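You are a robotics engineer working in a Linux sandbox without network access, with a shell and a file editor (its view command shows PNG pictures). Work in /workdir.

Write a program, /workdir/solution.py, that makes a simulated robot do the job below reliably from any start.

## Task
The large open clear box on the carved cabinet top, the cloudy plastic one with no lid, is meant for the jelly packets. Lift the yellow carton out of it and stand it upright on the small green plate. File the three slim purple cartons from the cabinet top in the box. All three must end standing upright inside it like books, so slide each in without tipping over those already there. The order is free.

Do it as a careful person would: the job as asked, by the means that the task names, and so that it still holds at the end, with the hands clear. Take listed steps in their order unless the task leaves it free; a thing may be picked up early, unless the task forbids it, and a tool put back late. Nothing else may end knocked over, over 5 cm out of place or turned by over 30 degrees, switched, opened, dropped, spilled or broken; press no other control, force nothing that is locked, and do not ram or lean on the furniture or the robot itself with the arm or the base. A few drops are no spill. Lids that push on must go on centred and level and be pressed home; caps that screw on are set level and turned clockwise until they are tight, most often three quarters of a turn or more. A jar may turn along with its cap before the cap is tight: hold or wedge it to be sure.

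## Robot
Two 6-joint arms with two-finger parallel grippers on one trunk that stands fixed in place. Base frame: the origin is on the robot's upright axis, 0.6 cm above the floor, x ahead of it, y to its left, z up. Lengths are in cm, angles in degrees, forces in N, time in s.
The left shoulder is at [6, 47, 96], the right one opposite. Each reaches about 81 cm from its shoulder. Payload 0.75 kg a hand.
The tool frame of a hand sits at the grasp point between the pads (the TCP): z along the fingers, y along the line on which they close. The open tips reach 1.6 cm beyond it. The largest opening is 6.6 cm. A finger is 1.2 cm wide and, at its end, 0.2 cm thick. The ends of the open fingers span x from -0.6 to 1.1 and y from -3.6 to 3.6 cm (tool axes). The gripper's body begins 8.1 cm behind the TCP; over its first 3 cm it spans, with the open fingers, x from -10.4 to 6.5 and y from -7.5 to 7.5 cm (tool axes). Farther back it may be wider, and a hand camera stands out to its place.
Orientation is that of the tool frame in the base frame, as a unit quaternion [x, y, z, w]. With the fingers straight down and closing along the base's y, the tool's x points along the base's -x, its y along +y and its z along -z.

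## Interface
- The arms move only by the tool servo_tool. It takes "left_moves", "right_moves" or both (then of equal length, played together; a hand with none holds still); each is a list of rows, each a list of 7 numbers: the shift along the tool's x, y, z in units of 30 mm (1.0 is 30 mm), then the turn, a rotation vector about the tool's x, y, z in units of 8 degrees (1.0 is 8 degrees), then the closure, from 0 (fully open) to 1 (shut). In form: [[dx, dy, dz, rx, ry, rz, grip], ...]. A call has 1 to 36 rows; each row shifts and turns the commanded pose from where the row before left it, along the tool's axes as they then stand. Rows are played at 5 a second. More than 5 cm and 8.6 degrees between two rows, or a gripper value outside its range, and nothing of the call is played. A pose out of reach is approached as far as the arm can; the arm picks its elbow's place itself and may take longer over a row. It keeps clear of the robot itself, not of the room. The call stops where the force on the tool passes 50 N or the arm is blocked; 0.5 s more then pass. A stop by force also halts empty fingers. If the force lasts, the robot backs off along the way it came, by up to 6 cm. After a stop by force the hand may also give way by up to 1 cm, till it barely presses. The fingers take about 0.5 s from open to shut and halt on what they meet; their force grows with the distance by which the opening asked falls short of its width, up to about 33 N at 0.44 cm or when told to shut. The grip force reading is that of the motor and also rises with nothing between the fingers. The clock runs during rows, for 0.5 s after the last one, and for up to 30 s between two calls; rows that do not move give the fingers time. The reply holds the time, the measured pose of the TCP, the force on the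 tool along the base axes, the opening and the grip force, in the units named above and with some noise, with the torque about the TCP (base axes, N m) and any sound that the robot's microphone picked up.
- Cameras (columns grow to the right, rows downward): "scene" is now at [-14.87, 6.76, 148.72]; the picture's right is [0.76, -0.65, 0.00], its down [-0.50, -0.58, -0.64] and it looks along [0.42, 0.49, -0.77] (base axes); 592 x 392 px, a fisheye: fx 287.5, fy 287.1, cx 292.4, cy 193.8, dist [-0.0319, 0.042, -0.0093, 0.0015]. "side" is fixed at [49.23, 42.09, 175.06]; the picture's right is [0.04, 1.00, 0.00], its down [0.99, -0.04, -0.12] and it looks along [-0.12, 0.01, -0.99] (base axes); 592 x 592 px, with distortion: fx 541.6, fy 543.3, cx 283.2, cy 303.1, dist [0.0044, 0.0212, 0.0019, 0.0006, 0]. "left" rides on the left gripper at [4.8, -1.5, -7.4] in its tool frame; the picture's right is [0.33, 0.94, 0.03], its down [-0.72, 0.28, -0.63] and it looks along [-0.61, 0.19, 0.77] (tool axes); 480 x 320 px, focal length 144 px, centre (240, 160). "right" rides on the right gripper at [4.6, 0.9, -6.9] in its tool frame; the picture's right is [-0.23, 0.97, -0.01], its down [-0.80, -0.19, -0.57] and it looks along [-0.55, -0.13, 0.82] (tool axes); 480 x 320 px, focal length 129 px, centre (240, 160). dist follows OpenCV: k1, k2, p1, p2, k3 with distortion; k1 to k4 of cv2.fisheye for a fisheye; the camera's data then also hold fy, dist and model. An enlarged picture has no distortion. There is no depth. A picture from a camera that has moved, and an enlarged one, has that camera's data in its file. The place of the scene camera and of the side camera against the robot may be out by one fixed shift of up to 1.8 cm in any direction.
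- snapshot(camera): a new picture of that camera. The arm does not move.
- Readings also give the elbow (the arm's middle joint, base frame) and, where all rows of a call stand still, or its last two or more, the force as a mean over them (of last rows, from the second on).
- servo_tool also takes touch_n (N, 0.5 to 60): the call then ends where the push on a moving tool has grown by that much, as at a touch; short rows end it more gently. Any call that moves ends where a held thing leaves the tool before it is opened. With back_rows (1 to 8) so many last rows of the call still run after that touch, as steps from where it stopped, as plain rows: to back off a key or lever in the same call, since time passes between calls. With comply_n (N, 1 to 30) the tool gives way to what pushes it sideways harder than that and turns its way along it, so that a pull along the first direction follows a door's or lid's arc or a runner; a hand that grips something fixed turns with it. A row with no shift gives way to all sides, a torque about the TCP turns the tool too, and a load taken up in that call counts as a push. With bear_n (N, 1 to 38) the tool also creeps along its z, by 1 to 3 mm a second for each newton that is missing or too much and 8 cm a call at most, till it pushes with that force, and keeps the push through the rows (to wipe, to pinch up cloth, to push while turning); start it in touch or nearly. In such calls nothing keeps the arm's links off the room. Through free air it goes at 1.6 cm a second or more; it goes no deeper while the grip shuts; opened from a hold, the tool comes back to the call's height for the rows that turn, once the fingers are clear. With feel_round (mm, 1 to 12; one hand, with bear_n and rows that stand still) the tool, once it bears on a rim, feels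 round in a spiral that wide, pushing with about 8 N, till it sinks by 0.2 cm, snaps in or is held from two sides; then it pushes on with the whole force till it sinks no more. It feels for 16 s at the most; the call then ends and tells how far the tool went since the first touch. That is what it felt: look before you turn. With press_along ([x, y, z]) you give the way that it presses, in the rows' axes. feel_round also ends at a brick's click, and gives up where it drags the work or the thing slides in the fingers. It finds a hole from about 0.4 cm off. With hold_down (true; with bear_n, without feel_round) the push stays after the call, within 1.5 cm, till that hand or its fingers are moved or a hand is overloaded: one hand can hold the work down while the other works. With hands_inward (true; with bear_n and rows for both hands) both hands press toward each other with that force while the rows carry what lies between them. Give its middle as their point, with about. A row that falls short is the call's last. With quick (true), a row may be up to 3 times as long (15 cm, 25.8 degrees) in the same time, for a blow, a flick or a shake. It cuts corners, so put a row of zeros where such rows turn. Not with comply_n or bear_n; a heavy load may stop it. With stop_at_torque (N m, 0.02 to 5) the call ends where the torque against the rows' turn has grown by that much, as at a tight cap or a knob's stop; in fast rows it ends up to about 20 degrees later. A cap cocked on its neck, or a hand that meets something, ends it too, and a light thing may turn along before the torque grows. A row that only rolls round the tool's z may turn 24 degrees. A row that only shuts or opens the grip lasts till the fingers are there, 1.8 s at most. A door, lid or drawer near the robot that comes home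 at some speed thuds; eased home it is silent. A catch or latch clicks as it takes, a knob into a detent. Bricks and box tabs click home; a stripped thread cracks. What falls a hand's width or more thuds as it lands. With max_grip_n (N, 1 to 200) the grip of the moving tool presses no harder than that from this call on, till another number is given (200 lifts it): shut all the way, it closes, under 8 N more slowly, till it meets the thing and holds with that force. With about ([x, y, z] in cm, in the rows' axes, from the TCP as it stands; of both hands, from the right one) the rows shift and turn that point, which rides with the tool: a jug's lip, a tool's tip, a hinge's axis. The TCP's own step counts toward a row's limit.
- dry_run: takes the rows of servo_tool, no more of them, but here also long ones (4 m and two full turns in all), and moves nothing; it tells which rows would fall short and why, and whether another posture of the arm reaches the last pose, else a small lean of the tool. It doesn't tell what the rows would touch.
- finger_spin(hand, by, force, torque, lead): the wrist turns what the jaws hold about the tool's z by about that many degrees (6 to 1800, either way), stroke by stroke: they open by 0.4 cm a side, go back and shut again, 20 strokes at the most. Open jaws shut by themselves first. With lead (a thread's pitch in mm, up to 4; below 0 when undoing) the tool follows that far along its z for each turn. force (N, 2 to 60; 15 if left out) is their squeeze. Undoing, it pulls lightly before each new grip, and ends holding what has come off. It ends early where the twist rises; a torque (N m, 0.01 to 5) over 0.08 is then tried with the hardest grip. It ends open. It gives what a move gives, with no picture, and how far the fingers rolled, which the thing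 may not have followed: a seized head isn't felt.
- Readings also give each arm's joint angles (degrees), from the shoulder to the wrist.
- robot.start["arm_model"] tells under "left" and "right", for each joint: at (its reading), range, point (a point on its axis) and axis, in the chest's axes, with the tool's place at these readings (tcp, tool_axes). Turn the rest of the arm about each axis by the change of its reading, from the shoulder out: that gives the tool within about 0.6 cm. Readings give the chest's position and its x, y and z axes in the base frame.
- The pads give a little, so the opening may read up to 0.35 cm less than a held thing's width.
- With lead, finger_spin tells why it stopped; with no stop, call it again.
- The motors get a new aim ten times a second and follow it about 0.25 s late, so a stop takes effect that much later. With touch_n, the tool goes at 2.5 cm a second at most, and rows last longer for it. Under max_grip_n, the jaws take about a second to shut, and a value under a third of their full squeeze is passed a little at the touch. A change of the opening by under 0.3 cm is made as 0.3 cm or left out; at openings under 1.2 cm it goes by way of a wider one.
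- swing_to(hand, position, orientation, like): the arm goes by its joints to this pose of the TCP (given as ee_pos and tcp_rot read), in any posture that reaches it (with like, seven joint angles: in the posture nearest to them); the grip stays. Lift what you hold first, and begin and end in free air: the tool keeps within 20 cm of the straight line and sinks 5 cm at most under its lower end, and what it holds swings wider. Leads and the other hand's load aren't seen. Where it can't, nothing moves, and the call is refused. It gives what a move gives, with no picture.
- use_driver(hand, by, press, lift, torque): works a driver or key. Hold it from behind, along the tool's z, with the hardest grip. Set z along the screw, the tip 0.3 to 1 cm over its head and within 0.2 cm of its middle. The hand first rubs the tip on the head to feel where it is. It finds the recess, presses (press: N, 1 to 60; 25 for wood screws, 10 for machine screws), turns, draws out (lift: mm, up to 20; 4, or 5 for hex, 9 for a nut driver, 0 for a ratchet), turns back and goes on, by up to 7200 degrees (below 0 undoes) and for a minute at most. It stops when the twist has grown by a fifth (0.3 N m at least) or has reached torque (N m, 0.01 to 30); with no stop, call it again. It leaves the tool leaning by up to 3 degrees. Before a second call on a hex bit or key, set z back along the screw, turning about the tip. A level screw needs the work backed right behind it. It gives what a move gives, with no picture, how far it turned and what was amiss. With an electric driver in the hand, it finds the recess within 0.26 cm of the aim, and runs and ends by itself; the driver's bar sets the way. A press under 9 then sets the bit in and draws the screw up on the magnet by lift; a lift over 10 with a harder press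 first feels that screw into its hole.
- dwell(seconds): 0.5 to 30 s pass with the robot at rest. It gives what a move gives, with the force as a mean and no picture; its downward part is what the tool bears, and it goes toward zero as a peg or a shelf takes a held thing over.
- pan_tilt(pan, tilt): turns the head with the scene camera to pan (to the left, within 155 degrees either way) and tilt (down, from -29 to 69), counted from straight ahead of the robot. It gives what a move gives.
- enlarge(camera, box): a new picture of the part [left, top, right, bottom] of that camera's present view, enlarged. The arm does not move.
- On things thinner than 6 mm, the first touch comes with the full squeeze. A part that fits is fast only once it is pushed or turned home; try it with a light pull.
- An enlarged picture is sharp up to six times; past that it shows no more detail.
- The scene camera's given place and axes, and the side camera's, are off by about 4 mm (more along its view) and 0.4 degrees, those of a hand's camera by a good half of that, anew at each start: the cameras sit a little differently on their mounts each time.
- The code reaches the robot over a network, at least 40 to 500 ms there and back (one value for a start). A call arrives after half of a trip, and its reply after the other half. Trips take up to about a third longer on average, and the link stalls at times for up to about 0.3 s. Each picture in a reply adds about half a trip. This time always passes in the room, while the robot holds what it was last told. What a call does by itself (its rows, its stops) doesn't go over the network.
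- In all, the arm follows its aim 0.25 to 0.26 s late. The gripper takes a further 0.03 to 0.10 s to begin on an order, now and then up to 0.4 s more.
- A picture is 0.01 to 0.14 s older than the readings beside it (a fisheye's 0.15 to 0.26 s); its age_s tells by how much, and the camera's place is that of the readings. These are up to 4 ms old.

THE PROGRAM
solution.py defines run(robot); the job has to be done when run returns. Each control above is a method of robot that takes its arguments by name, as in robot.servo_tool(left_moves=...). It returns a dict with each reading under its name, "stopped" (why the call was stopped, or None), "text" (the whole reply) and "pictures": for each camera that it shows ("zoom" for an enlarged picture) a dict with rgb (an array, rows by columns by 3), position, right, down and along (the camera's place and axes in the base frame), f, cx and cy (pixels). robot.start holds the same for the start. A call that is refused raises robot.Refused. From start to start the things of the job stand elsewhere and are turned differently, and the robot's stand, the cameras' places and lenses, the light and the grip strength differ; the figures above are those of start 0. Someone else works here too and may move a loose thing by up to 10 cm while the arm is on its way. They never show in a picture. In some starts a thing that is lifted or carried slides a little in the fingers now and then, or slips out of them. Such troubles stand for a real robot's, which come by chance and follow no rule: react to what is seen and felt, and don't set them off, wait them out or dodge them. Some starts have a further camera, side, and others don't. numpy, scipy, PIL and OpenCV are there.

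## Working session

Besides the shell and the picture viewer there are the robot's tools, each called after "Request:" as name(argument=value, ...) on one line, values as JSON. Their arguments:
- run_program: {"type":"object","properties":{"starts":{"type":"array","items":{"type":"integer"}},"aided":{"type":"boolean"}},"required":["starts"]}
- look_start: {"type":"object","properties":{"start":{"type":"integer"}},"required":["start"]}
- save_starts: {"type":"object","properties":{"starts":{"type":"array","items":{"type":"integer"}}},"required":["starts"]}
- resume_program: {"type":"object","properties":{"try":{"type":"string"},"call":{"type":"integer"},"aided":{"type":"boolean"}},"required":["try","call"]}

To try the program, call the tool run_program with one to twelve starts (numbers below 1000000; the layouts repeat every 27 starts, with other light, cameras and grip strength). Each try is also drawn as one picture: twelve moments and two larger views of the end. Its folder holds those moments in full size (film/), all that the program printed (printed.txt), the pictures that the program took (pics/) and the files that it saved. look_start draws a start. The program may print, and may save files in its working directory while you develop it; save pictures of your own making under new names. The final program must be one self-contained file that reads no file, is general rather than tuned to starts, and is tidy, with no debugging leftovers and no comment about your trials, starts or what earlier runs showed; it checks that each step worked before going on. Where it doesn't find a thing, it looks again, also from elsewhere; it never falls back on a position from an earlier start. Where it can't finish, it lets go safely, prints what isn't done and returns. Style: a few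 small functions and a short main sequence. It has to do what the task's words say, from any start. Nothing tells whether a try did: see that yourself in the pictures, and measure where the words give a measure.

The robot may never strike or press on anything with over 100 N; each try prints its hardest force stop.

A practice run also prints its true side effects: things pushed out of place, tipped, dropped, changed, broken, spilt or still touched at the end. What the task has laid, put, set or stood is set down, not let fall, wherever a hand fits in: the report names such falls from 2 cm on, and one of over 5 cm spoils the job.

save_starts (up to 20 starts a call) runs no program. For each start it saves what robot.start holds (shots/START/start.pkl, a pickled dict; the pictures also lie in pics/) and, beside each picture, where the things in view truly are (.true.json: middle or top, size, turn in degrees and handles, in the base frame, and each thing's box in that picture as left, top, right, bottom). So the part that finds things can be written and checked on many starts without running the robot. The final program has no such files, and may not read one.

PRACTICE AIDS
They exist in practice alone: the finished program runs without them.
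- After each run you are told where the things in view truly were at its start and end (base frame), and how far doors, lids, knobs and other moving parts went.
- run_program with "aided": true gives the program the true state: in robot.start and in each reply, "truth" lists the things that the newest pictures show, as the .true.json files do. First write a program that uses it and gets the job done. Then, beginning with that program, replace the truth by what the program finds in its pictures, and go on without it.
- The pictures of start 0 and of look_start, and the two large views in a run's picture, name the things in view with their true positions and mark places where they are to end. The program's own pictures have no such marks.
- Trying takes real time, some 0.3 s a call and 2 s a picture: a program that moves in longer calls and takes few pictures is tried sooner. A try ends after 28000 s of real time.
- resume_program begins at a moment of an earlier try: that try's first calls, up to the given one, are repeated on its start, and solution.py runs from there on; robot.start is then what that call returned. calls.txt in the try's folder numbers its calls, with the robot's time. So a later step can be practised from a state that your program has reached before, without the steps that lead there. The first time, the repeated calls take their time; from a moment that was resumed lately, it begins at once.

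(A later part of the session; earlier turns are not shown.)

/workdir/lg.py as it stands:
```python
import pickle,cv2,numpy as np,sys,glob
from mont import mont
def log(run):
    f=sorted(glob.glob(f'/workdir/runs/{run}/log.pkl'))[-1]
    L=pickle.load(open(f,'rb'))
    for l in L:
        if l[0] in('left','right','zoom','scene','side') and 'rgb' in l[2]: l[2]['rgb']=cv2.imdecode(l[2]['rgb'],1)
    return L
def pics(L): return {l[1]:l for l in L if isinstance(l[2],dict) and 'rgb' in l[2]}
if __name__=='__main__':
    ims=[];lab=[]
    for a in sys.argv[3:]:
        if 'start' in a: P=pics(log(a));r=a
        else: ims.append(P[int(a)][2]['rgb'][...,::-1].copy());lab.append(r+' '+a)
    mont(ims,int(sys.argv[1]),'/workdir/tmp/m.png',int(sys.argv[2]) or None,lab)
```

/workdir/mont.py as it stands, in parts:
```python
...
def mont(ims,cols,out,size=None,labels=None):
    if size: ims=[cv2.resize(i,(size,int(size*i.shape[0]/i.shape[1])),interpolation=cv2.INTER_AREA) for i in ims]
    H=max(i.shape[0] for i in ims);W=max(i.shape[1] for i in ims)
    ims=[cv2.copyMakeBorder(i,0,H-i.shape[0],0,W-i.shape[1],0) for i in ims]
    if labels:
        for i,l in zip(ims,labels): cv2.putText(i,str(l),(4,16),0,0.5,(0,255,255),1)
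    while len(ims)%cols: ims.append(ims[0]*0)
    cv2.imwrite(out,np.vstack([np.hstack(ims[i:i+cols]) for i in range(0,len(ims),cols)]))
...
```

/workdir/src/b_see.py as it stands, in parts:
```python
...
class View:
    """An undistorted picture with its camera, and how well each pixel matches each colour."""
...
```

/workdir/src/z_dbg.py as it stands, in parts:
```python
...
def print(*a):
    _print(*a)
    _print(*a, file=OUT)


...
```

```bash
cd /workdir && python3 sm.py 013_start13 013_start16 013_start51 013_start49 013_start52 | sed 's/ S#[0-9]* q[0-9.]* z[-0-9.]*//g' | cut -c1-260; grep "mv #2[3-9] \|LOOK #2[2-9]" runs/013_start16/dbg.txt | cut -c1-200;  grep -B4 "left the tool; the commanded pose is now the measured one stopped" runs/013_start13/dbg.txt | cut -c1-170
```

```text
== 013_start13 #68 d box[0.1, 0.6, 1.0] #163 d box[-0.6, -0.2, -2.0]
 g1.07 1.2 g0.99 1.0
 yL p10 r0 c6 H3.8/11 H4.0/10 H4.2/10 hang#29 t4/4 con0.7 #35 tilt1 foot73.5
 pL p-5 r-4 c8 H2.2/-6 H2.2/-8 H2.1/-8 hang#54 t1/1 con-0.2 #64 tilt0 foot72.7
 pR p10 r0 c17 H2.1/10 H2.0/11 H2.1/11 hang#84 t3/3 con-0.0 #91 tilt1 foot72.3
 pL p45 r0 c11 H1.9/46 H1.9/46 H1.9/46 hang#110 t2/2 con0.2 #120 tilt0 foot72.7
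 pR p15 r24 c34 <#134 stopped in row 2 (right hand): the held thing left the tool;> !!Trying again: the right arm stopped in row 2 (right hand): the held thing left the tool; the commanded pose is now the measured one
 pR p15 r28 c40 <#147 stopped in row 2 (right hand): the held thing left the tool;> !!Trying again: the right arm stopped in row 2 (right hand): the held thing left the tool; the commanded pose is now the measured one
 pL p50 r0 c16 H1.9/50(q0.0) H1.9/51 H1.9/51 hang#166 t1/3 CH24 con0.4 #176 tilt0 foot72.7
== 013_start16 #105 d box[1.0, -0.9, 1.0]
 g0.98 1.1 g1.0 0.0
 yL p10 r0 c6 H3.4/10 H-1.7/11 <#27 stopped in row 19 (left hand): the held thing left the tool;> !!Trying again: the left arm stopped in row 19 (left hand): the held thing left the tool; the commanded pose is now the measured one !!ROUND 33 [ 0.4  -0.94  0.  
 pL p10 r0 c6 H1.9/9 H1.7/7 H1.9/9 hang#48 t3/2 con0.2 #57 tilt0 foot67.3 !!ROUND 65 [ 0.35 -0.89  0.  ] [('purple', array([38.56, 53.66, 78.53]), np.float64(1.94)), ('purple', array([65.62, 30.49, 78.08]), np.float64(1.84)),  !!ROUND 67 [ 0.54 -0.6   0.  ] [(
 pL p20 r0 c8 H2.0/21 H2.1/21 H2.1/20 hang#80 t0/0 con0.2 #89 tilt0 foot67.3 !!ROUND 97 [ 0.51 -0.52  0.  ] [('purple', array([25.15, 59.81, 77.95]), np.float64(2.13)), ('purple', array([38.35, 53.24, 78.4 ]), np.float64(1.98)),  !!ROUND 99 [ 0.34 -1.12  0.  ]
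 pL p5 r4 c12 H1.9/6 H2.3/5 H2.1/4 hang#112 t3/4 CH50 !!Trying again: something has been moved H1.8/8 hang#117 t4/4 con0.2 #126 tilt0 foot67.3 !!ROUND 134 [ 0.5  -0.57  0.  ] [('purple', array([38.79, 52.95, 78.42]), np.float64(1.96)), ('purple', array([34.24,
== 013_start49 #35 plate[0.6, -0.2, 1.0] #123 d box[-0.4, 0.4, -1.0]
 g1.0 1.3 g1.0 0.7
 yL p25 r-4 c7 H3.0/28 H2.9/30 H2.7/31 hang#30 t6/6 con1.1 #35 tilt1 foot65.3
 pL p20 r-4 c8 H1.7/21 H1.7/21 H1.8/21 hang#55 t3/4 con-0.0 #65 tilt0 foot64.7
 pR p20 r-4 c16 H1.9/20 H1.9/20 H1.9/20 hang#84 t2/3 con0.2 #92 tilt1 foot64.3
 pL p40 r0 c14 H1.8/42 H1.8/42 H1.8/42 hang#111 t3/3 con-0.3 #123 tilt1 foot64.7
 pR p20 r0 c14 H2.1/20 H2.1/20 H2.1/20 hang#142 t5/5 con0.2 #149 tilt1 foot64.3
 pL p30 r0 c7 H1.9/31 H1.9/31 H1.9/30 hang#168 t2/2 con-0.2 #178 tilt0 foot64.7
== 013_start51 #49 d box[0.0, 0.7, 1.0] #63 d box[0.0, 0.9, 1.0] #130 d box[0.3, -2.1, 2.0]
 g0.97 2.3 g1.0 0.3
 yL p25 r-4 c7 H3.3/26 H3.2/26 H3.2/26 hang#29 t3/3 con0.1 #36 tilt3 foot64.6
 pR p10 r4 c8 H1.8/12 <#52 stopped in row 6 (right hand): the held thing left the tool;> !!Trying again: the right arm stopped in row 6 (right hand): the held thing left the tool; the commanded pose is now the measured one
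 pR p10 r4 c9 H0.7/14 H1.5/11 H1.7/13 hang#70 t4/7 CH175 !!Trying again: something has been moved H1.7/13 hang#75 t6/6 con-0.0 #86 tilt0 foot63.9
 pR p30 r0 c9 H2.0/31 H2.1/30 H1.8/32 hang#106 t2/2 con0.3 #117 tilt1 foot63.9
 pL p5 r0 c13 H1.5/6 H2.0/5 H2.0/5 hang#137 t3/3 CH289 !!Trying again: something has been moved H1.4/7 hang#142 t5/5 con-0.2 #152 tilt0 foot63.9
== 013_start52 #36 plate[0.9, -0.1, 0.0] #128 d box[-0.5, 0.7, -3.0]
 g1.05 0.8 g1.0 0.7
 yL p55 r-8 c18 H2.8/55(q0.25) H3.3/56(q0.3) H3.2/58(q0.37) hang#29 t9/10 con0.6 #36 tilt1 foot72.3
 pR p20 r0 c6 H2.2/21 H2.3/21 H2.2/21 hang#55 t1/2 con0.2 #65 tilt0 foot71.4
 pR p10 r0 c7 H2.9/10 H2.8/9 H2.7/9 hang#84 t5/5 con-0.0 #94 tilt0 foot71.4
 pL p40 r-8 c16 H1.9/40 H2.1/38 H2.2/37 hang#114 t4/4 con0.3 #124 tilt0 foot71.4
  LOOK #22 carton [38.7, 52.6, 75.5] rel [0.74 0.03 3.53] yaw 0.4 tilt 0 foot [67.3, 83.8] hand [46.  2. 10.]
  mv #23 l 2 [38.23 52.14 80.15] lag [-0.33 -0.21 -0.09] F [-6.8, -1.4, 5.6] 3.79 41.8 
  LOOK #24 carton [38.7, 52.6, 75.5] rel [ 0.66 -0.02  3.6 ] yaw 0.15 tilt 0 foot [67.3, 83.8] hand [46.  2. 10.] HOLD [0.61 0.   3.41] 10.24 q 0.89
  mv #25 l 9 [38.52 52.22 95.05] lag [-0.04 -0.13 -0.16] F [1.3, -1.1, -11.5] 3.79 45.0 
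  LOOK #26 carton [38.4, 52.2, 85.3] rel [-0.1   0.07 -1.5 ] yaw 0.25 tilt 0 foot [77.0, 93.5] hand [46.  1. 10.] HOLD [-0.17  0.   -1.74] 10.88 q 0.83
  mv #27 l 19 [ 8.11 72.19 90.19] lag [ 0.18 -0.56 -0.47] F [-0.9, 1.3, -1.5] 1.83 50.7 stopped in row 19 (left hand): the held thing left the tool; the commanded pose is now the measured one stopped 
  mv #28 l 1 [ 8.12 72.16 90.18] lag [ 0.01 -0.03 -0.01] F [0.6, -1.5, -3.0] 4.24 51.9 
  mv #29 l 6 [ 8.13 72.15 99.14] lag [ 0.02 -0.04 -0.05] F [-0.1, 2.5, -9.7] 4.24 53.9 
  SIGHT #130 [59.96 -7.55 83.77] -42.62 off [ 1.06 -2.07  0.89] q 1.82 E [ 0.36 -0.65 -0.58] 1.38 size [ 8.5  3.2 12.1]
  mv #131 r 5 [59.62 -7.04 81.18] lag [0.01 0.22 0.09] F [-28.2, -23.3, 1.8] 6.61 217.6 
  LOOK #132 carton [59.6, -6.9, 78.3] rel [-0.11  0.09  3.17] yaw -0.18 tilt 0 foot [72.3, 84.4] hand [-44.  21.  14.]
  mv #133 r 2 [59.74 -7.05 81.21] lag [0.13 0.21 0.12] F [-20.8, -17.8, 3.3] 4.56 219.7 
  mv #134 r 2 [59.59 -7.16 82.77] lag [-0.02  0.1   0.18] F [-25.0, -20.8, -1.3] 3.72 221.4 stopped in row 2 (right hand): the held thing left the tool; the commanded pos
--
  mv #143 r 5 [61.   -5.45 81.67] lag [0.14 0.44 0.64] F [-28.0, -24.7, 1.9] 6.61 244.3 
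  mv #144 r 2 [60.88 -5.67 81.3 ] lag [0.23 0.5  0.48] F [17.6, 16.5, -2.8] 6.61 245.4 
  LOOK #145 carton [60.9, -5.5, 78.3] rel [-0.11  0.13  3.05] yaw -0.17 tilt 0 foot [72.3, 84.4] hand [-45.  27.  14.]
  mv #146 r 2 [60.83 -5.78 81.14] lag [0.18 0.39 0.32] F [26.5, 22.8, 0.3] 4.71 247.5 
  mv #147 r 2 [61.18 -5.76 83.3 ] lag [0.53 0.41 0.98] F [0.8, 1.1, -0.2] 3.53 249.4 stopped in row 2 (right hand): the held thing left the tool; the commanded pose is no
```

```bash
cd /workdir && cat > t3.py <<'E'
from ov import *
import sys
L=log(sys.argv[1]);P=pics(L);ims=[]
W={l[1]:l[2][4] for l in L if l[0]=='hang'}
for n in map(int,sys.argv[2:]):
    v=View(P[n][2],0,W.get(n));c=v.colours;print(n,v.white)
    ims+=[v.rgb[...,::-1].astype(np.uint8).copy(),(np.dstack([c['purple']+.4*c['robot'],c['box']*.7+c['yellow'],c['wood']*.6+c['yellow']]).clip(0,1)*255).astype(np.uint8)]
mont(ims,4,'tmp/m.png',450)
E
python3 t3.py 013_start51 57 70 65 130; grep "mv #1\(2[5-9]\|3[0-3]\) \|LOOK #13[0-3]\|SIGHT #12[5-9]" runs/013_start51/dbg.txt | cut -c1-200
```

```text
  SIGHT #125 [44.6  12.88 73.92] 19.51 off [-3.6   0.45  3.01] q 1.73 E [ 0.7   0.18 -0.48] -2.49 size [ 7.6  2.9 10.8]
  mv #126 l 4 [43.78 12.1  77.14] lag [-0.28 -0.33 -0.83] F [-14.6, 14.6, 3.3] 4.82 236.5 
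  mv #127 l 2 [43.3  12.64 76.74] lag [-0.36 -0.13 -1.01] F [7.0, -5.8, 2.5] 4.82 237.5 
  SIGHT #128 [44.65 12.9  74.04] 19.54 off [-3.72  0.18  2.9 ] q 1.91 E [ 0.75  0.2  -0.36] -2.46 size [ 7.6  2.9 10.8]
  mv #129 l 5 [44.26 12.67 72.22] lag [-0.55 -0.29 -0.72] F [-13.8, 13.7, 7.8] 4.82 239.6 
  LOOK #130 carton [43.9, 12.7, 69.0] rel [-0.34  0.13  2.18] yaw 5.56 tilt 0 foot [63.6, 74.4] hand [16.  3.  6.]
  mv #131 l 2 [44.31 12.68 72.09] lag [-0.5  -0.28 -0.85] F [-7.4, 7.4, 6.2] 2.77 241.8 
  LOOK #132 carton [44.0, 12.5, 69.0] rel [-0.35 -0.08  2.31] yaw 5.45 tilt 3 foot [63.6, 74.5] hand [17.  3.  6.] HOLD [ 0.59 -0.    1.52] 6.2 q 0.65
  mv #133 l 9 [44.66 12.72 86.72] lag [-0.15 -0.24 -0.93] F [-1.1, 1.3, -10.4] 2.77 244.7 Traceback (most recent call last):
  File "/workdir/t3.py", line 6, in <module>
    v=View(P[n][2],0,W.get(n));c=v.colours;print(n,v.white)
           ~^^^
KeyError: 57
```

View /workdir/tmp/m.png

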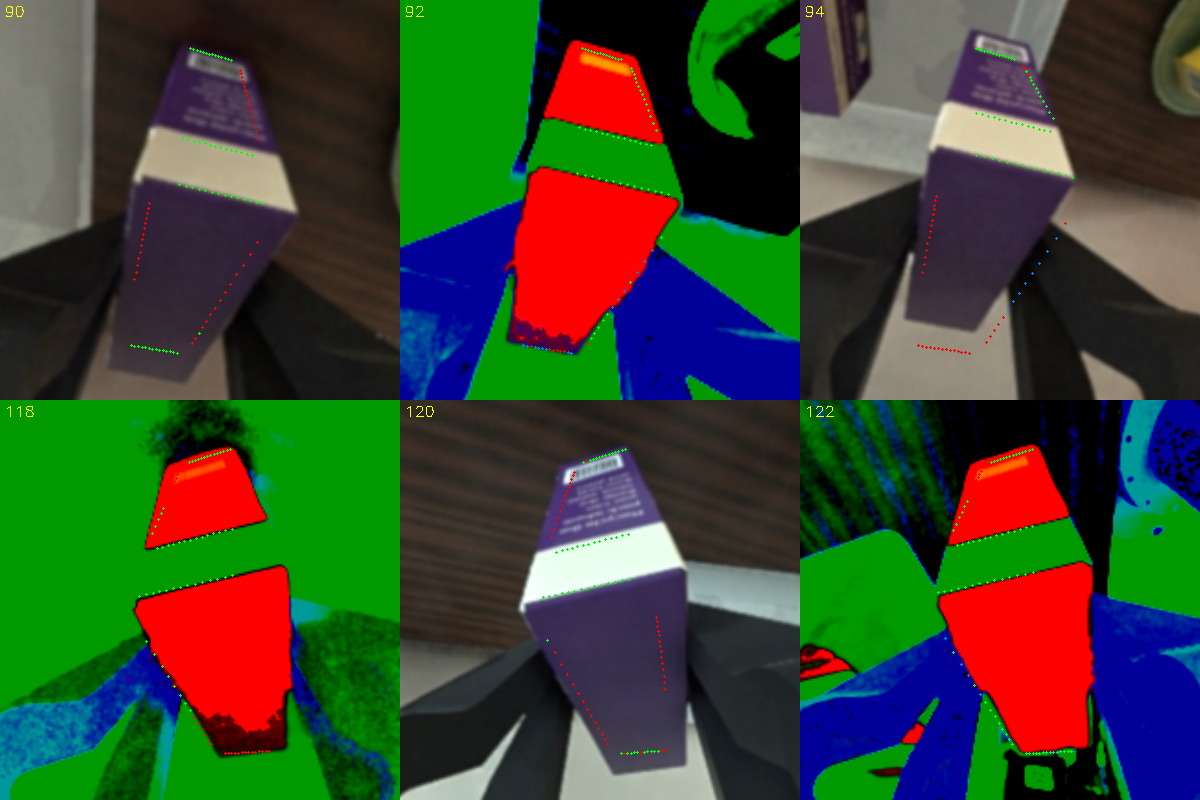

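```bash
cd /workdir && n=$(grep -o "SCENE #5[0-9]" runs/013_start51/dbg.txt | tr -dc 0-9); h=$(grep "HOLD" runs/013_start51/dbg.txt | sed -n 5p | grep -o "#[0-9]*" | tr -dc 0-9); python3 t3.py 013_start51 $n 70 $h 130; grep "SCENE" runs/013_start51/dbg.txt | grep -o "SCENE #[0-9]*\|box [^|]*" | paste - - 
```

```text
56 [ 4.8   0.   -0.09]
70 [ 4.8   0.   -0.09]
65 [ 4.73 -0.01  0.01]
130 [ 4.67 -0.02 -0.01]
SCENE #10	box [50.5 -3.  72.9] 89 q1.91 
SCENE #16	box [48.5 -0.8 74. ] 89 q2.14 
SCENE #42	box [48.5 -0.9 74.3] 89 q2.25 
SCENE #56	box [48.5 -0.2 74.7] 89 q2.25 
SCENE #72	box [48.5  0.8 74.8] 90 q2.25 
SCENE #92	box [48.4  0.4 74.8] 91 q2.25 
SCENE #123	box [48.3  0.4 74.6] 91 q2.25 
SCENE #139	box [48.9 -1.3 74.6] 92 q2.25 
SCENE #158	box [48.9 -1.3 74.6] 92 q2.25 
```

View /workdir/tmp/m.png

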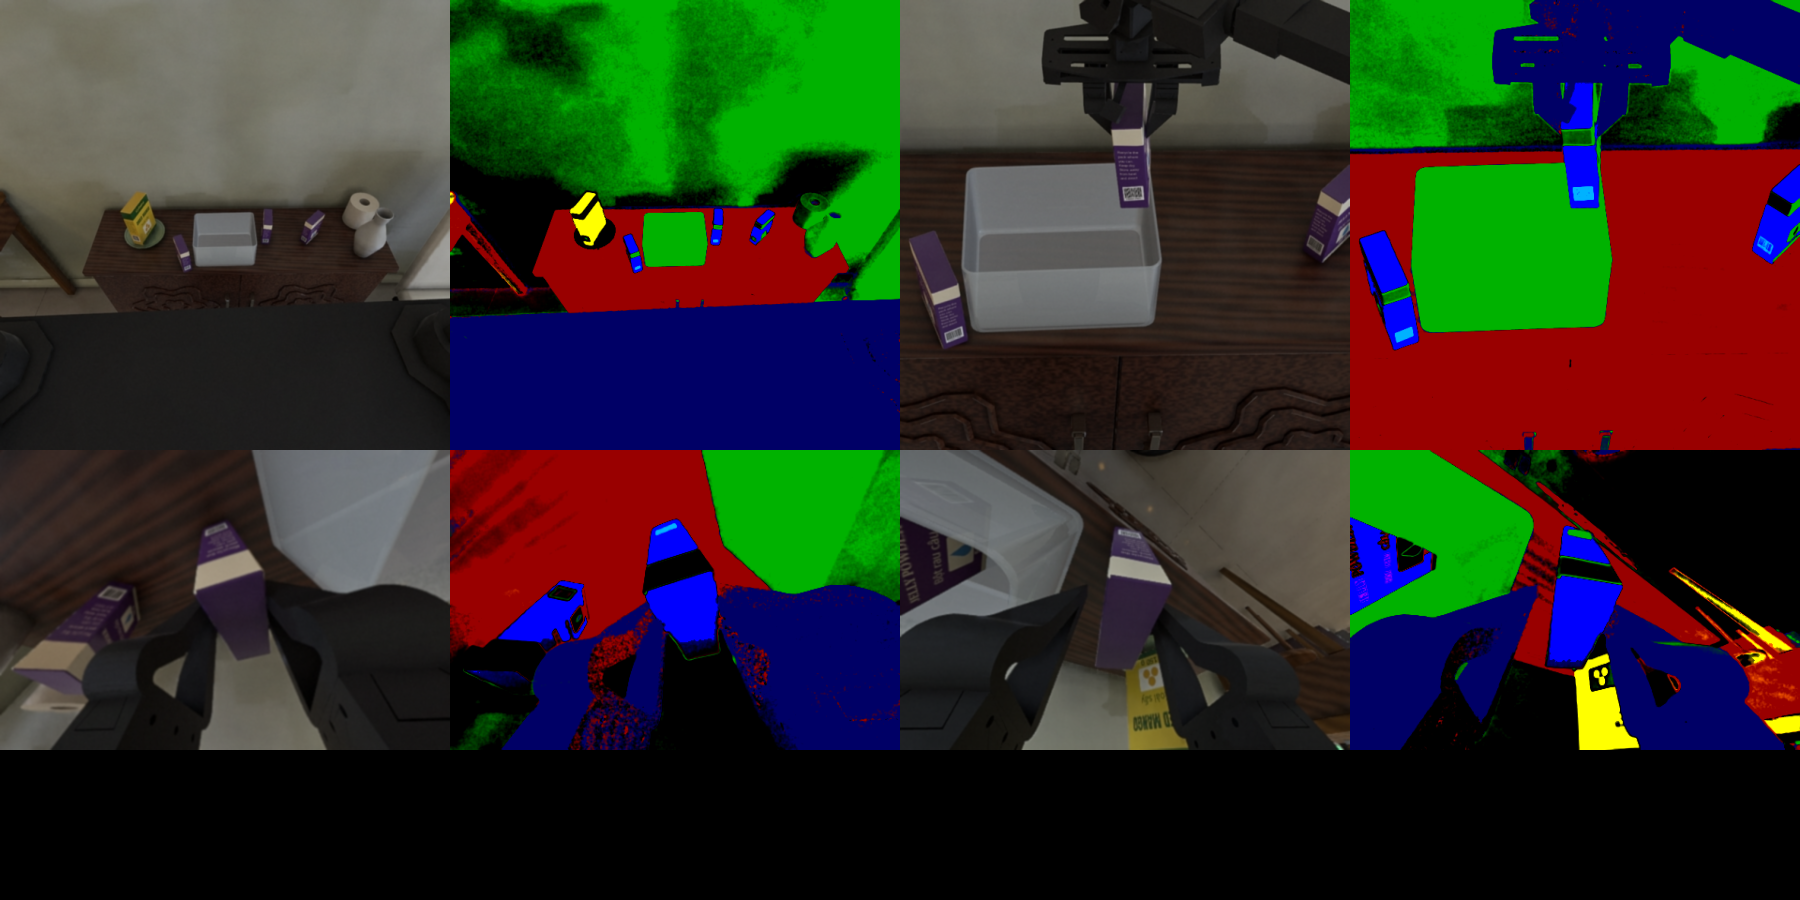

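```bash
cd /workdir && wc -l src/*.py && cat src/a_head.py src/b_see.py
```

```text
  137 src/a_head.py
  213 src/b_see.py
   65 src/c_room.py
  150 src/d_arm.py
  222 src/e_plan.py
  401 src/f_job.py
  110 src/z_dbg.py
 1298 total
"""Stands the yellow carton on the green plate and files the three purple cartons in the clear box.

Every round looks at the cabinet top afresh, plans the next transfer and carries it out. A carton
that no arm can take all the way is stood on a free spot first. Lengths are in cm, angles in degrees.
"""
from contextlib import suppress
from dataclasses import dataclass, replace
from itertools import combinations, islice, permutations

import cv2
import numpy as np
from scipy import ndimage
from scipy.optimize import least_squares
from scipy.spatial.transform import Rotation

UP = np.array([0.0, 0.0, 1.0])
SIDES = np.array([[1.0, 0, 0], [0, 1, 0], [-1, 0, 0], [0, -1, 0]])

# Usual length, width and height of the things; the pictures give the sizes at hand.
USUAL = {"purple": np.array([8.0, 3.0, 11.2]), "yellow": np.array([11.0, 4.0, 16.3]),
         "box": np.array([21.4, 15.4, 11.8]), "plate": np.array([15.5, 15.5, 1.6])}
NAMES = {"yellow": "yellow carton", "box": "clear box", "plate": "green plate", "purple": "purple carton"}
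COUNTS = {"yellow": 1, "box": 1, "plate": 1, "purple": 3}
# The cartons' print: a band round the head and a hem on the broad faces, in shares of the height from the top.
BANDS = {"purple": "cream", "yellow": "green"}
BAND_TOP, BAND_FOOT, HEM = 0.015, 0.21, 0.94
FLOOR = {"box": 0.45, "plate": 0.9}  # over the cabinet top
TALLEST = 26  # taken for a bystander whose top can't be made out
GRIP_FORCE = 15
FULL_OPENING = 6.6


class Trouble(Exception):
    """A step did not go as it should."""


# ---------------------------------------------------------------- geometry

def frame(place=(0, 0, 0), turn=None):
    """Poses as 4 x 4 matrices, from places and a Rotation."""
    axes = np.eye(3) if turn is None else turn.as_matrix()
    pose = np.zeros(np.broadcast_shapes(np.shape(place)[:-1], axes.shape[:-2]) + (4, 4))
    pose[..., :3, :3], pose[..., :3, 3], pose[..., 3, 3] = axes, place, 1
    return pose


def spin(vector):
    return Rotation.from_rotvec(vector, degrees=True)


def upright(place, yaw):
    return frame(place, spin(np.multiply.outer(yaw, UP)))


def about(pivot, vector):
    """The turn by a rotation vector about a point."""
    return frame(pivot, spin(vector)) @ frame(-pivot)


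def carry(pose, points):
    """Points given in the frame of one or many poses, in the base frame."""
    return points @ np.swapaxes(pose[..., :3, :3], -1, -2) + pose[..., None, :3, 3]


def turn_of(pose):
    return Rotation.from_matrix(pose[..., :3, :3]).as_rotvec(degrees=True)


def norm(vector):
    return np.linalg.norm(vector, axis=-1)


def unit(vector):
    return vector / (norm(vector)[..., None] + 1e-9)


def grid(*values):
    """Every combination of the values, one to a row."""
    return np.stack(np.meshgrid(*values, indexing="ij"), -1).reshape(-1, len(values)).astype(float)


def wrap(angle):
    return (angle + 180) % 360 - 180


def bearing(vector):
    return np.degrees(np.arctan2(vector[..., 1], vector[..., 0]))


def ramp(value, low, high):
    return np.clip((value - low) / (high - low), 0, 1)


@dataclass(eq=False)
class Thing:
    """An upright block, known by the middle of its top."""
    kind: str
    top: np.ndarray
    yaw: float
    size: np.ndarray

    @property
    def pose(self):
        return upright(self.top, self.yaw)

    def corners(self):
        if self.kind == "plate":
            return carry(self.pose, ring(16) * self.size / 2)
        return carry(self.pose, grid([-0.5, 0.5], [-0.5, 0.5], [0, -1]) * self.size)

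    def at(self, pose):
        return replace(self, top=pose[:3, 3].copy(), yaw=bearing(pose[:3, 0]))

    def beside(self, points):
        """How far points lie outside the ground plan; below zero inside it."""
        local = (points - self.top) @ self.pose[:3, :2]
        if self.kind == "plate":
            return norm(local) - self.size[0] / 2
        beyond = abs(local) - self.size[:2] / 2
        return norm(np.maximum(beyond, 0)) + np.minimum(beyond.max(-1), 0)

    def distance(self, points):
        """How far points are from the thing; of the box only the walls count."""
        aside, above = self.beside(points), points[..., 2] - self.top[2]
        if self.kind == "box":
            aside = abs(aside + 0.2) - 0.2
        return np.where((aside > 0) & (above > 0), np.hypot(aside, above), np.maximum(aside, above))


def ring(count):
    angles = np.arange(count) * 2 * np.pi / count
    return np.column_stack([np.cos(angles), np.sin(angles), np.zeros(count)])


DECK = Thing("deck", np.array([-10.0, 0, 83.5]), 0.0, np.array([56.0, 121, 4]))  # the robot's own platform


# ---------------------------------------------------------------- seeing

class View:
    """An undistorted picture with its camera, and how well each pixel matches each colour."""

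    def __init__(self, picture, shift=0.0, white=None):
        self.eye = np.array(picture["position"]) + shift
        self.axes = np.array([picture["right"], picture["down"], picture["along"]])
        self.focal, self.centre = picture["f"], np.array([picture["cx"], picture["cy"]]) - 0.5
        self.rgb = cv2.GaussianBlur(np.asarray(picture["rgb"], np.float32), (0, 0), 0.7)
        red, green, blue = np.log(self.rgb + 4).transpose(2, 0, 1)
        tones = np.dstack([(red + green + blue) / 3, red - green, blue - green])
        if white is None:
            plain = tones[norm(tones[..., 1:]) <= max(0.4, norm(tones[..., 1:]).min())]
            white = np.median(plain[plain[:, 0] >= np.percentile(plain[:, 0], 70)], axis=0)
        self.white = white
        self.colours = colour_maps(*(tones - white).transpose(2, 0, 1))
        for kind in BANDS:  # lettering and labels count as the colour around them
            self.colours[kind][ndimage.binary_erosion(ndimage.binary_fill_holes(self.colours[kind] > 0.4))] = 1
        in_front = np.max([self.colours[name] for name in ("robot", "yellow", "purple")], axis=0)
        self.hiding = {kind: self.colours["robot"] if kind in BANDS else in_front for kind in COUNTS}

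    def project(self, points):
        local = (points - self.eye) @ self.axes.T
        return local[..., :2] / np.maximum(local[..., 2:], 0.1) * self.focal + self.centre

    def onto(self, pixels, height):
        """Where the rays of pixels meet a level plane."""
        rays = np.column_stack([(pixels - self.centre) / self.focal, np.ones(len(pixels))]) @ self.axes
        return self.eye + rays * (height - self.eye[2]) / np.minimum(rays[:, 2:], -1e-3)

    def match(self, colour, points):
        return sample(self.colours[colour], self.project(points))

    def hides(self, thing):
        """Whether something stands before part of the thing's top, and nothing shows that would be behind it."""
        top = carry(thing.pose, grid([-0.3, -0.1, 0.1, 0.3], [-0.3, 0, 0.3], [0]) * thing.size)
        own, wood, wall = (self.match(colour, top) for colour in (thing.kind, "wood", "wall"))
        behind = (np.maximum(wood, wall) * (1 - own)).mean()
        return behind < 0.35 and own.mean() + behind < 0.8

    def cover(self, things, margin):
        """The pixels that things take up, with a margin in cm."""
        mask = np.zeros(self.rgb.shape[:2], np.uint8)
        for thing in things:
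            grown = replace(thing, top=thing.top + margin * UP * (thing.kind != "plate"), size=thing.size + 2 * margin)
            cv2.fillConvexPoly(mask, cv2.convexHull(self.project(grown.corners()).round().astype(np.int32)), 1)
        return mask > 0


def sample(image, pixels, outside=0.0):
    return ndimage.map_coordinates(image, [pixels[..., 1], pixels[..., 0]], order=1, cval=outside)


def colour_maps(light, red, blue):
    """Matches from 0 to 1, from the logarithms of brightness, redness and blueness against the wall's."""
    bright = ramp(light, -0.95, -0.6)
    return {"purple": ramp(blue, 0.17, 0.35) * ramp(red, 0.03, 0.13),
            "yellow": ramp(-blue, 0.35, 0.55) * ramp(red, -0.05, 0.07) * ramp(-red, -0.6, -0.45) * ramp(light, -1.5, -1.2),
            "cream": ramp(light - red, -1.35, -1.1) * ramp(-blue, -0.22, -0.08) * ramp(blue, -0.55, -0.4),
            "green": ramp(-red, 0.15, 0.3),
            "plate": bright * ramp(-red, 0.04, 0.08) * ramp(-blue, 0.01, 0.07) * ramp(red, -0.4, -0.3),
            "box": bright * ramp(blue, -0.08, 0.0) * ramp(-blue, -0.3, -0.2) * ramp(-red, -0.15, -0.08),
            "wall": bright * ramp(-np.hypot(red, blue), -0.25, -0.15),
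            "wood": (1 - bright) * ramp(red, 0.1, 0.18) * ramp(-blue, -0.15, -0.05) * ramp(blue, -0.6, -0.45),
            "robot": ramp(-light, 0.75, 0.95) * ramp(-abs(red), -0.16, -0.1) * ramp(-abs(blue - 0.07), -0.22, -0.15)}


def likeness(view, kind, size, poses):
    """How well the picture agrees with a thing at each of the poses: 1 at best."""
    def mean(colour, points, weights=None):
        points = carry(poses, points)
        seen = (1 - 0.9 * sample(view.hiding[kind], view.project(points), 1.0)) * (1 if weights is None else weights) + 1e-6
        return (view.match(colour, points) * seen).sum(-1) / seen.sum(-1)

    if kind == "plate":
        rim = ring(20) * size / 2
        return mean(kind, np.vstack([0.88 * rim, 0.5 * rim[::2]])) - mean(kind, 1.12 * rim)
    normals = np.repeat(SIDES, [3, 6, 3, 6], axis=0)
    shares = np.concatenate([np.linspace(-0.3, 0.3, 3), np.linspace(-0.42, 0.42, 6)] * 2)
    rim = (normals / 2 + shares[:, None] * np.cross(UP, normals)) * size
    eye = carry(np.linalg.inv(poses), view.eye[None])
    facing = np.maximum((unit(eye - rim) * normals).sum(-1) - 0.15, 0)
    if kind == "box":
        outline = rim - (facing > 0)[..., None] * size[2] * UP
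        return (mean(kind, outline - 0.9 * normals) + mean(kind, rim - size[2] / 2 * UP, facing)) / 2 \
            - 0.5 * mean(kind, outline + 0.9 * normals)
    face = grid(np.linspace(-0.43, 0.43, 6), [-0.33, 0, 0.33], [0]) * size
    unbanded = 1 - mean(BANDS[kind], rim - BAND_FOOT / 2 * size[2] * UP, facing)
    return mean(kind, face) - 0.6 * mean(kind, rim + 0.6 * normals) - 0.6 * unbanded * ramp(facing.max(-1), 0, 0.2)


def search(view, kind, size, heights, allowed):
    """Likely places of a thing with its top at one of the heights and where allowed, the best first."""
    pixels = np.argwhere(ndimage.binary_erosion(view.colours[kind] > 0.5))[:, ::-1]
    step, spread = (0.5, [0]) if kind in BANDS else (1.0, np.arange(-6, 7, 3))
    tops = []
    for height in heights:
        cells = np.unique(np.round(view.onto(pixels, height)[:, :2] / step), axis=0)
        cells = np.unique((cells[:, None] + grid(spread, spread)).reshape(-1, 2), axis=0)
        tops.append(np.column_stack([cells * step, np.full(len(cells), height)]))
    tops = np.vstack(tops)
    tops = tops[allowed(tops)]
    if not len(tops):
        return
    yaws = [0.0] if kind == "plate" else np.arange(0.0, 180, 10)
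    scores = np.array([likeness(view, kind, size, upright(tops, yaw)) for yaw in yaws])
    while scores.max() > 0.35:
        yaw, place = np.unravel_index(scores.argmax(), scores.shape)
        yield Thing(kind, tops[place], yaws[yaw], size)
        scores[:, norm(tops - tops[place]) < 0.8 * size[1]] = 0


def edges(kind, size, eye):
    """Short strokes along the borders of a thing's colour as seen from an eye, in shares of its size.

    In a picture each stroke has the colour on its left."""
    if kind == "plate":
        rim = ring(120) / 2
        return np.stack([rim, np.roll(rim, -1, axis=0)], 1)
    facing = (unit(eye - SIDES * size / 2) * SIDES).sum(-1)
    lines = []
    for index, side in enumerate(SIDES):
        first, last = (side - np.cross(UP, side)) / 2, (side + np.cross(UP, side)) / 2
        if facing[index] <= 0:
            lines += [(first, last)] if unit(eye)[2] > 0.2 or facing.max() <= 0 else []
        elif kind == "box":
            lines.append((first - UP, last - UP))
        else:
            upper, lower, foot = np.outer([BAND_TOP, BAND_FOOT, HEM if side[1] else 1], UP)
            if facing[index] > 0.12:
                lines += [(first - upper, last - upper), (last - lower, first - lower), (first - foot, last - foot)]
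            if facing[index - 1] <= 0:
                lines.append((first - lower, first - foot))
            if facing[(index + 1) % 4] <= 0:
                lines.append((last - foot, last - lower))
    shares = np.linspace(0.12, 0.86, 14)[:, None, None] + [[0], [0.02]]
    return np.concatenate([start + shares * (end - start) for start, end in lines])


def trace(view, kind, strokes, reach):
    """Seeks the colour's border across each stroke: where it is, the normals, and where it was found or hidden."""
    ends = view.project(strokes)
    outward = unit(ends[:, 1] - ends[:, 0]) @ [[0, 1], [-1, 0]]
    span = np.clip(reach * view.focal / norm(strokes[:, 0] - view.eye), 1.5, 40)[:, None]
    offsets = np.arange(-span.max() - 3, span.max() + 3.1, 0.5)
    pixels = ends.mean(1)[:, None] + offsets[:, None] * outward[:, None]
    colour, hiding = sample(view.colours[kind], pixels), sample(view.hiding[kind], pixels, 1.0)
    contrast = norm(np.stack([np.gradient(sample(view.rgb[..., c], pixels), axis=1) for c in range(3)], -1))[:, 5:-5]
    drop = (colour[:, :-10] - colour[:, 10:]) * (1 - hiding[:, 10:])
    strength = np.maximum(drop, 0) * contrast * ramp(-abs(offsets[5:-5]) / span, -1.3, 0)
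    rows, peak = np.arange(len(strokes)), strength.argmax(1)
    near = contrast ** 4 * (abs(np.arange(contrast.shape[1]) - peak[:, None]) <= 3) + 1e-9
    offset = (near * offsets[5:-5]).sum(1) / near.sum(1)
    found = (drop[rows, peak] > 0.4) & (strength[rows, peak] > 0) & (abs(offset) <= span[:, 0])
    hidden = ~found & (hiding[:, abs(offsets) <= 3].max(1) > 0.5)
    return ends.mean(1) + offset[:, None] * outward, outward, found, hidden


def fit(view, kind, model, spread, reaches=(0.9, 0.5, 0.25)):
    """Fits model(changes) -> (pose, size) to the picture; spread is how large each change is likely to be.

    Gives the changes, and the shares of the borders that were found and that are hidden."""
    spread = np.array(spread, float)

    def placed(scaled):
        pose, size = model(scaled * spread)
        return carry(pose, strokes * size)

    def misfit(scaled):
        gaps = ((view.project(placed(scaled).mean(1)) - border) * outward).sum(-1)[found]
        return np.concatenate([np.sign(gaps) * np.sqrt(np.log1p((gaps / slack) ** 2)) * slack, scaled])

    scaled = np.zeros(len(spread))
    for reach in reaches:
        pose, size = model(scaled * spread)
        strokes = edges(kind, size, (view.eye - pose[:3, 3]) @ pose[:3, :3])
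        border, outward, found, hidden = trace(view, kind, placed(scaled), reach)
        slack = max(0.6, 0.25 * reach * view.focal / norm(pose[:3, 3] - view.eye))
        scaled = least_squares(misfit, scaled, method="lm", max_nfev=200).x
    return scaled * spread, found.mean(), hidden.mean()


def refine(view, thing, stretch=0.0):
    """The thing fitted to the picture in place, yaw and, by about the share stretch, size; and the share found."""
    def changed(by):
        sizes = by[[3, 3, 5]] if thing.kind == "plate" else by[3:]
        return Thing(thing.kind, thing.top + [by[0], by[1], 0], thing.yaw + by[2], thing.size * (1 + sizes))

    def model(by):
        return changed(by).pose, changed(by).size

    by, found, _ = fit(view, thing.kind, model, [1, 1, 8, *np.broadcast_to(stretch, 3)],
                       (0.9, 0.5, 0.25) if thing.kind in BANDS else (1.6, 0.8, 0.4))
    return changed(by), found


def find(view, kind, size, heights, allowed, stretch=0.0, former=()):
    """The upright things of a kind that the picture shows, the clearest first; former places count for a little more."""
    rated = []
    for guess in [*former, *islice(search(view, kind, size, heights, allowed), 10)]:
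        thing, found = refine(view, replace(guess, size=size), stretch)
        rated.append((likeness(view, kind, thing.size, thing.pose) + found * (1.25 if guess in former else 1), thing))
    things = []
    for quality, thing in sorted(rated, key=lambda pair: -pair[0]):
        own = view.cover([thing], 0) & (view.colours[kind] > 0.5)
        unexplained = (own & ~view.cover(things, 0.2)).sum() > 0.3 * own.sum()
        if quality > 0.85 and unexplained and all(other.beside(thing.top) > 0.35 * size[1] for other in things):
            things.append(thing)
            thing.quality = quality  #DBG
    return things
```

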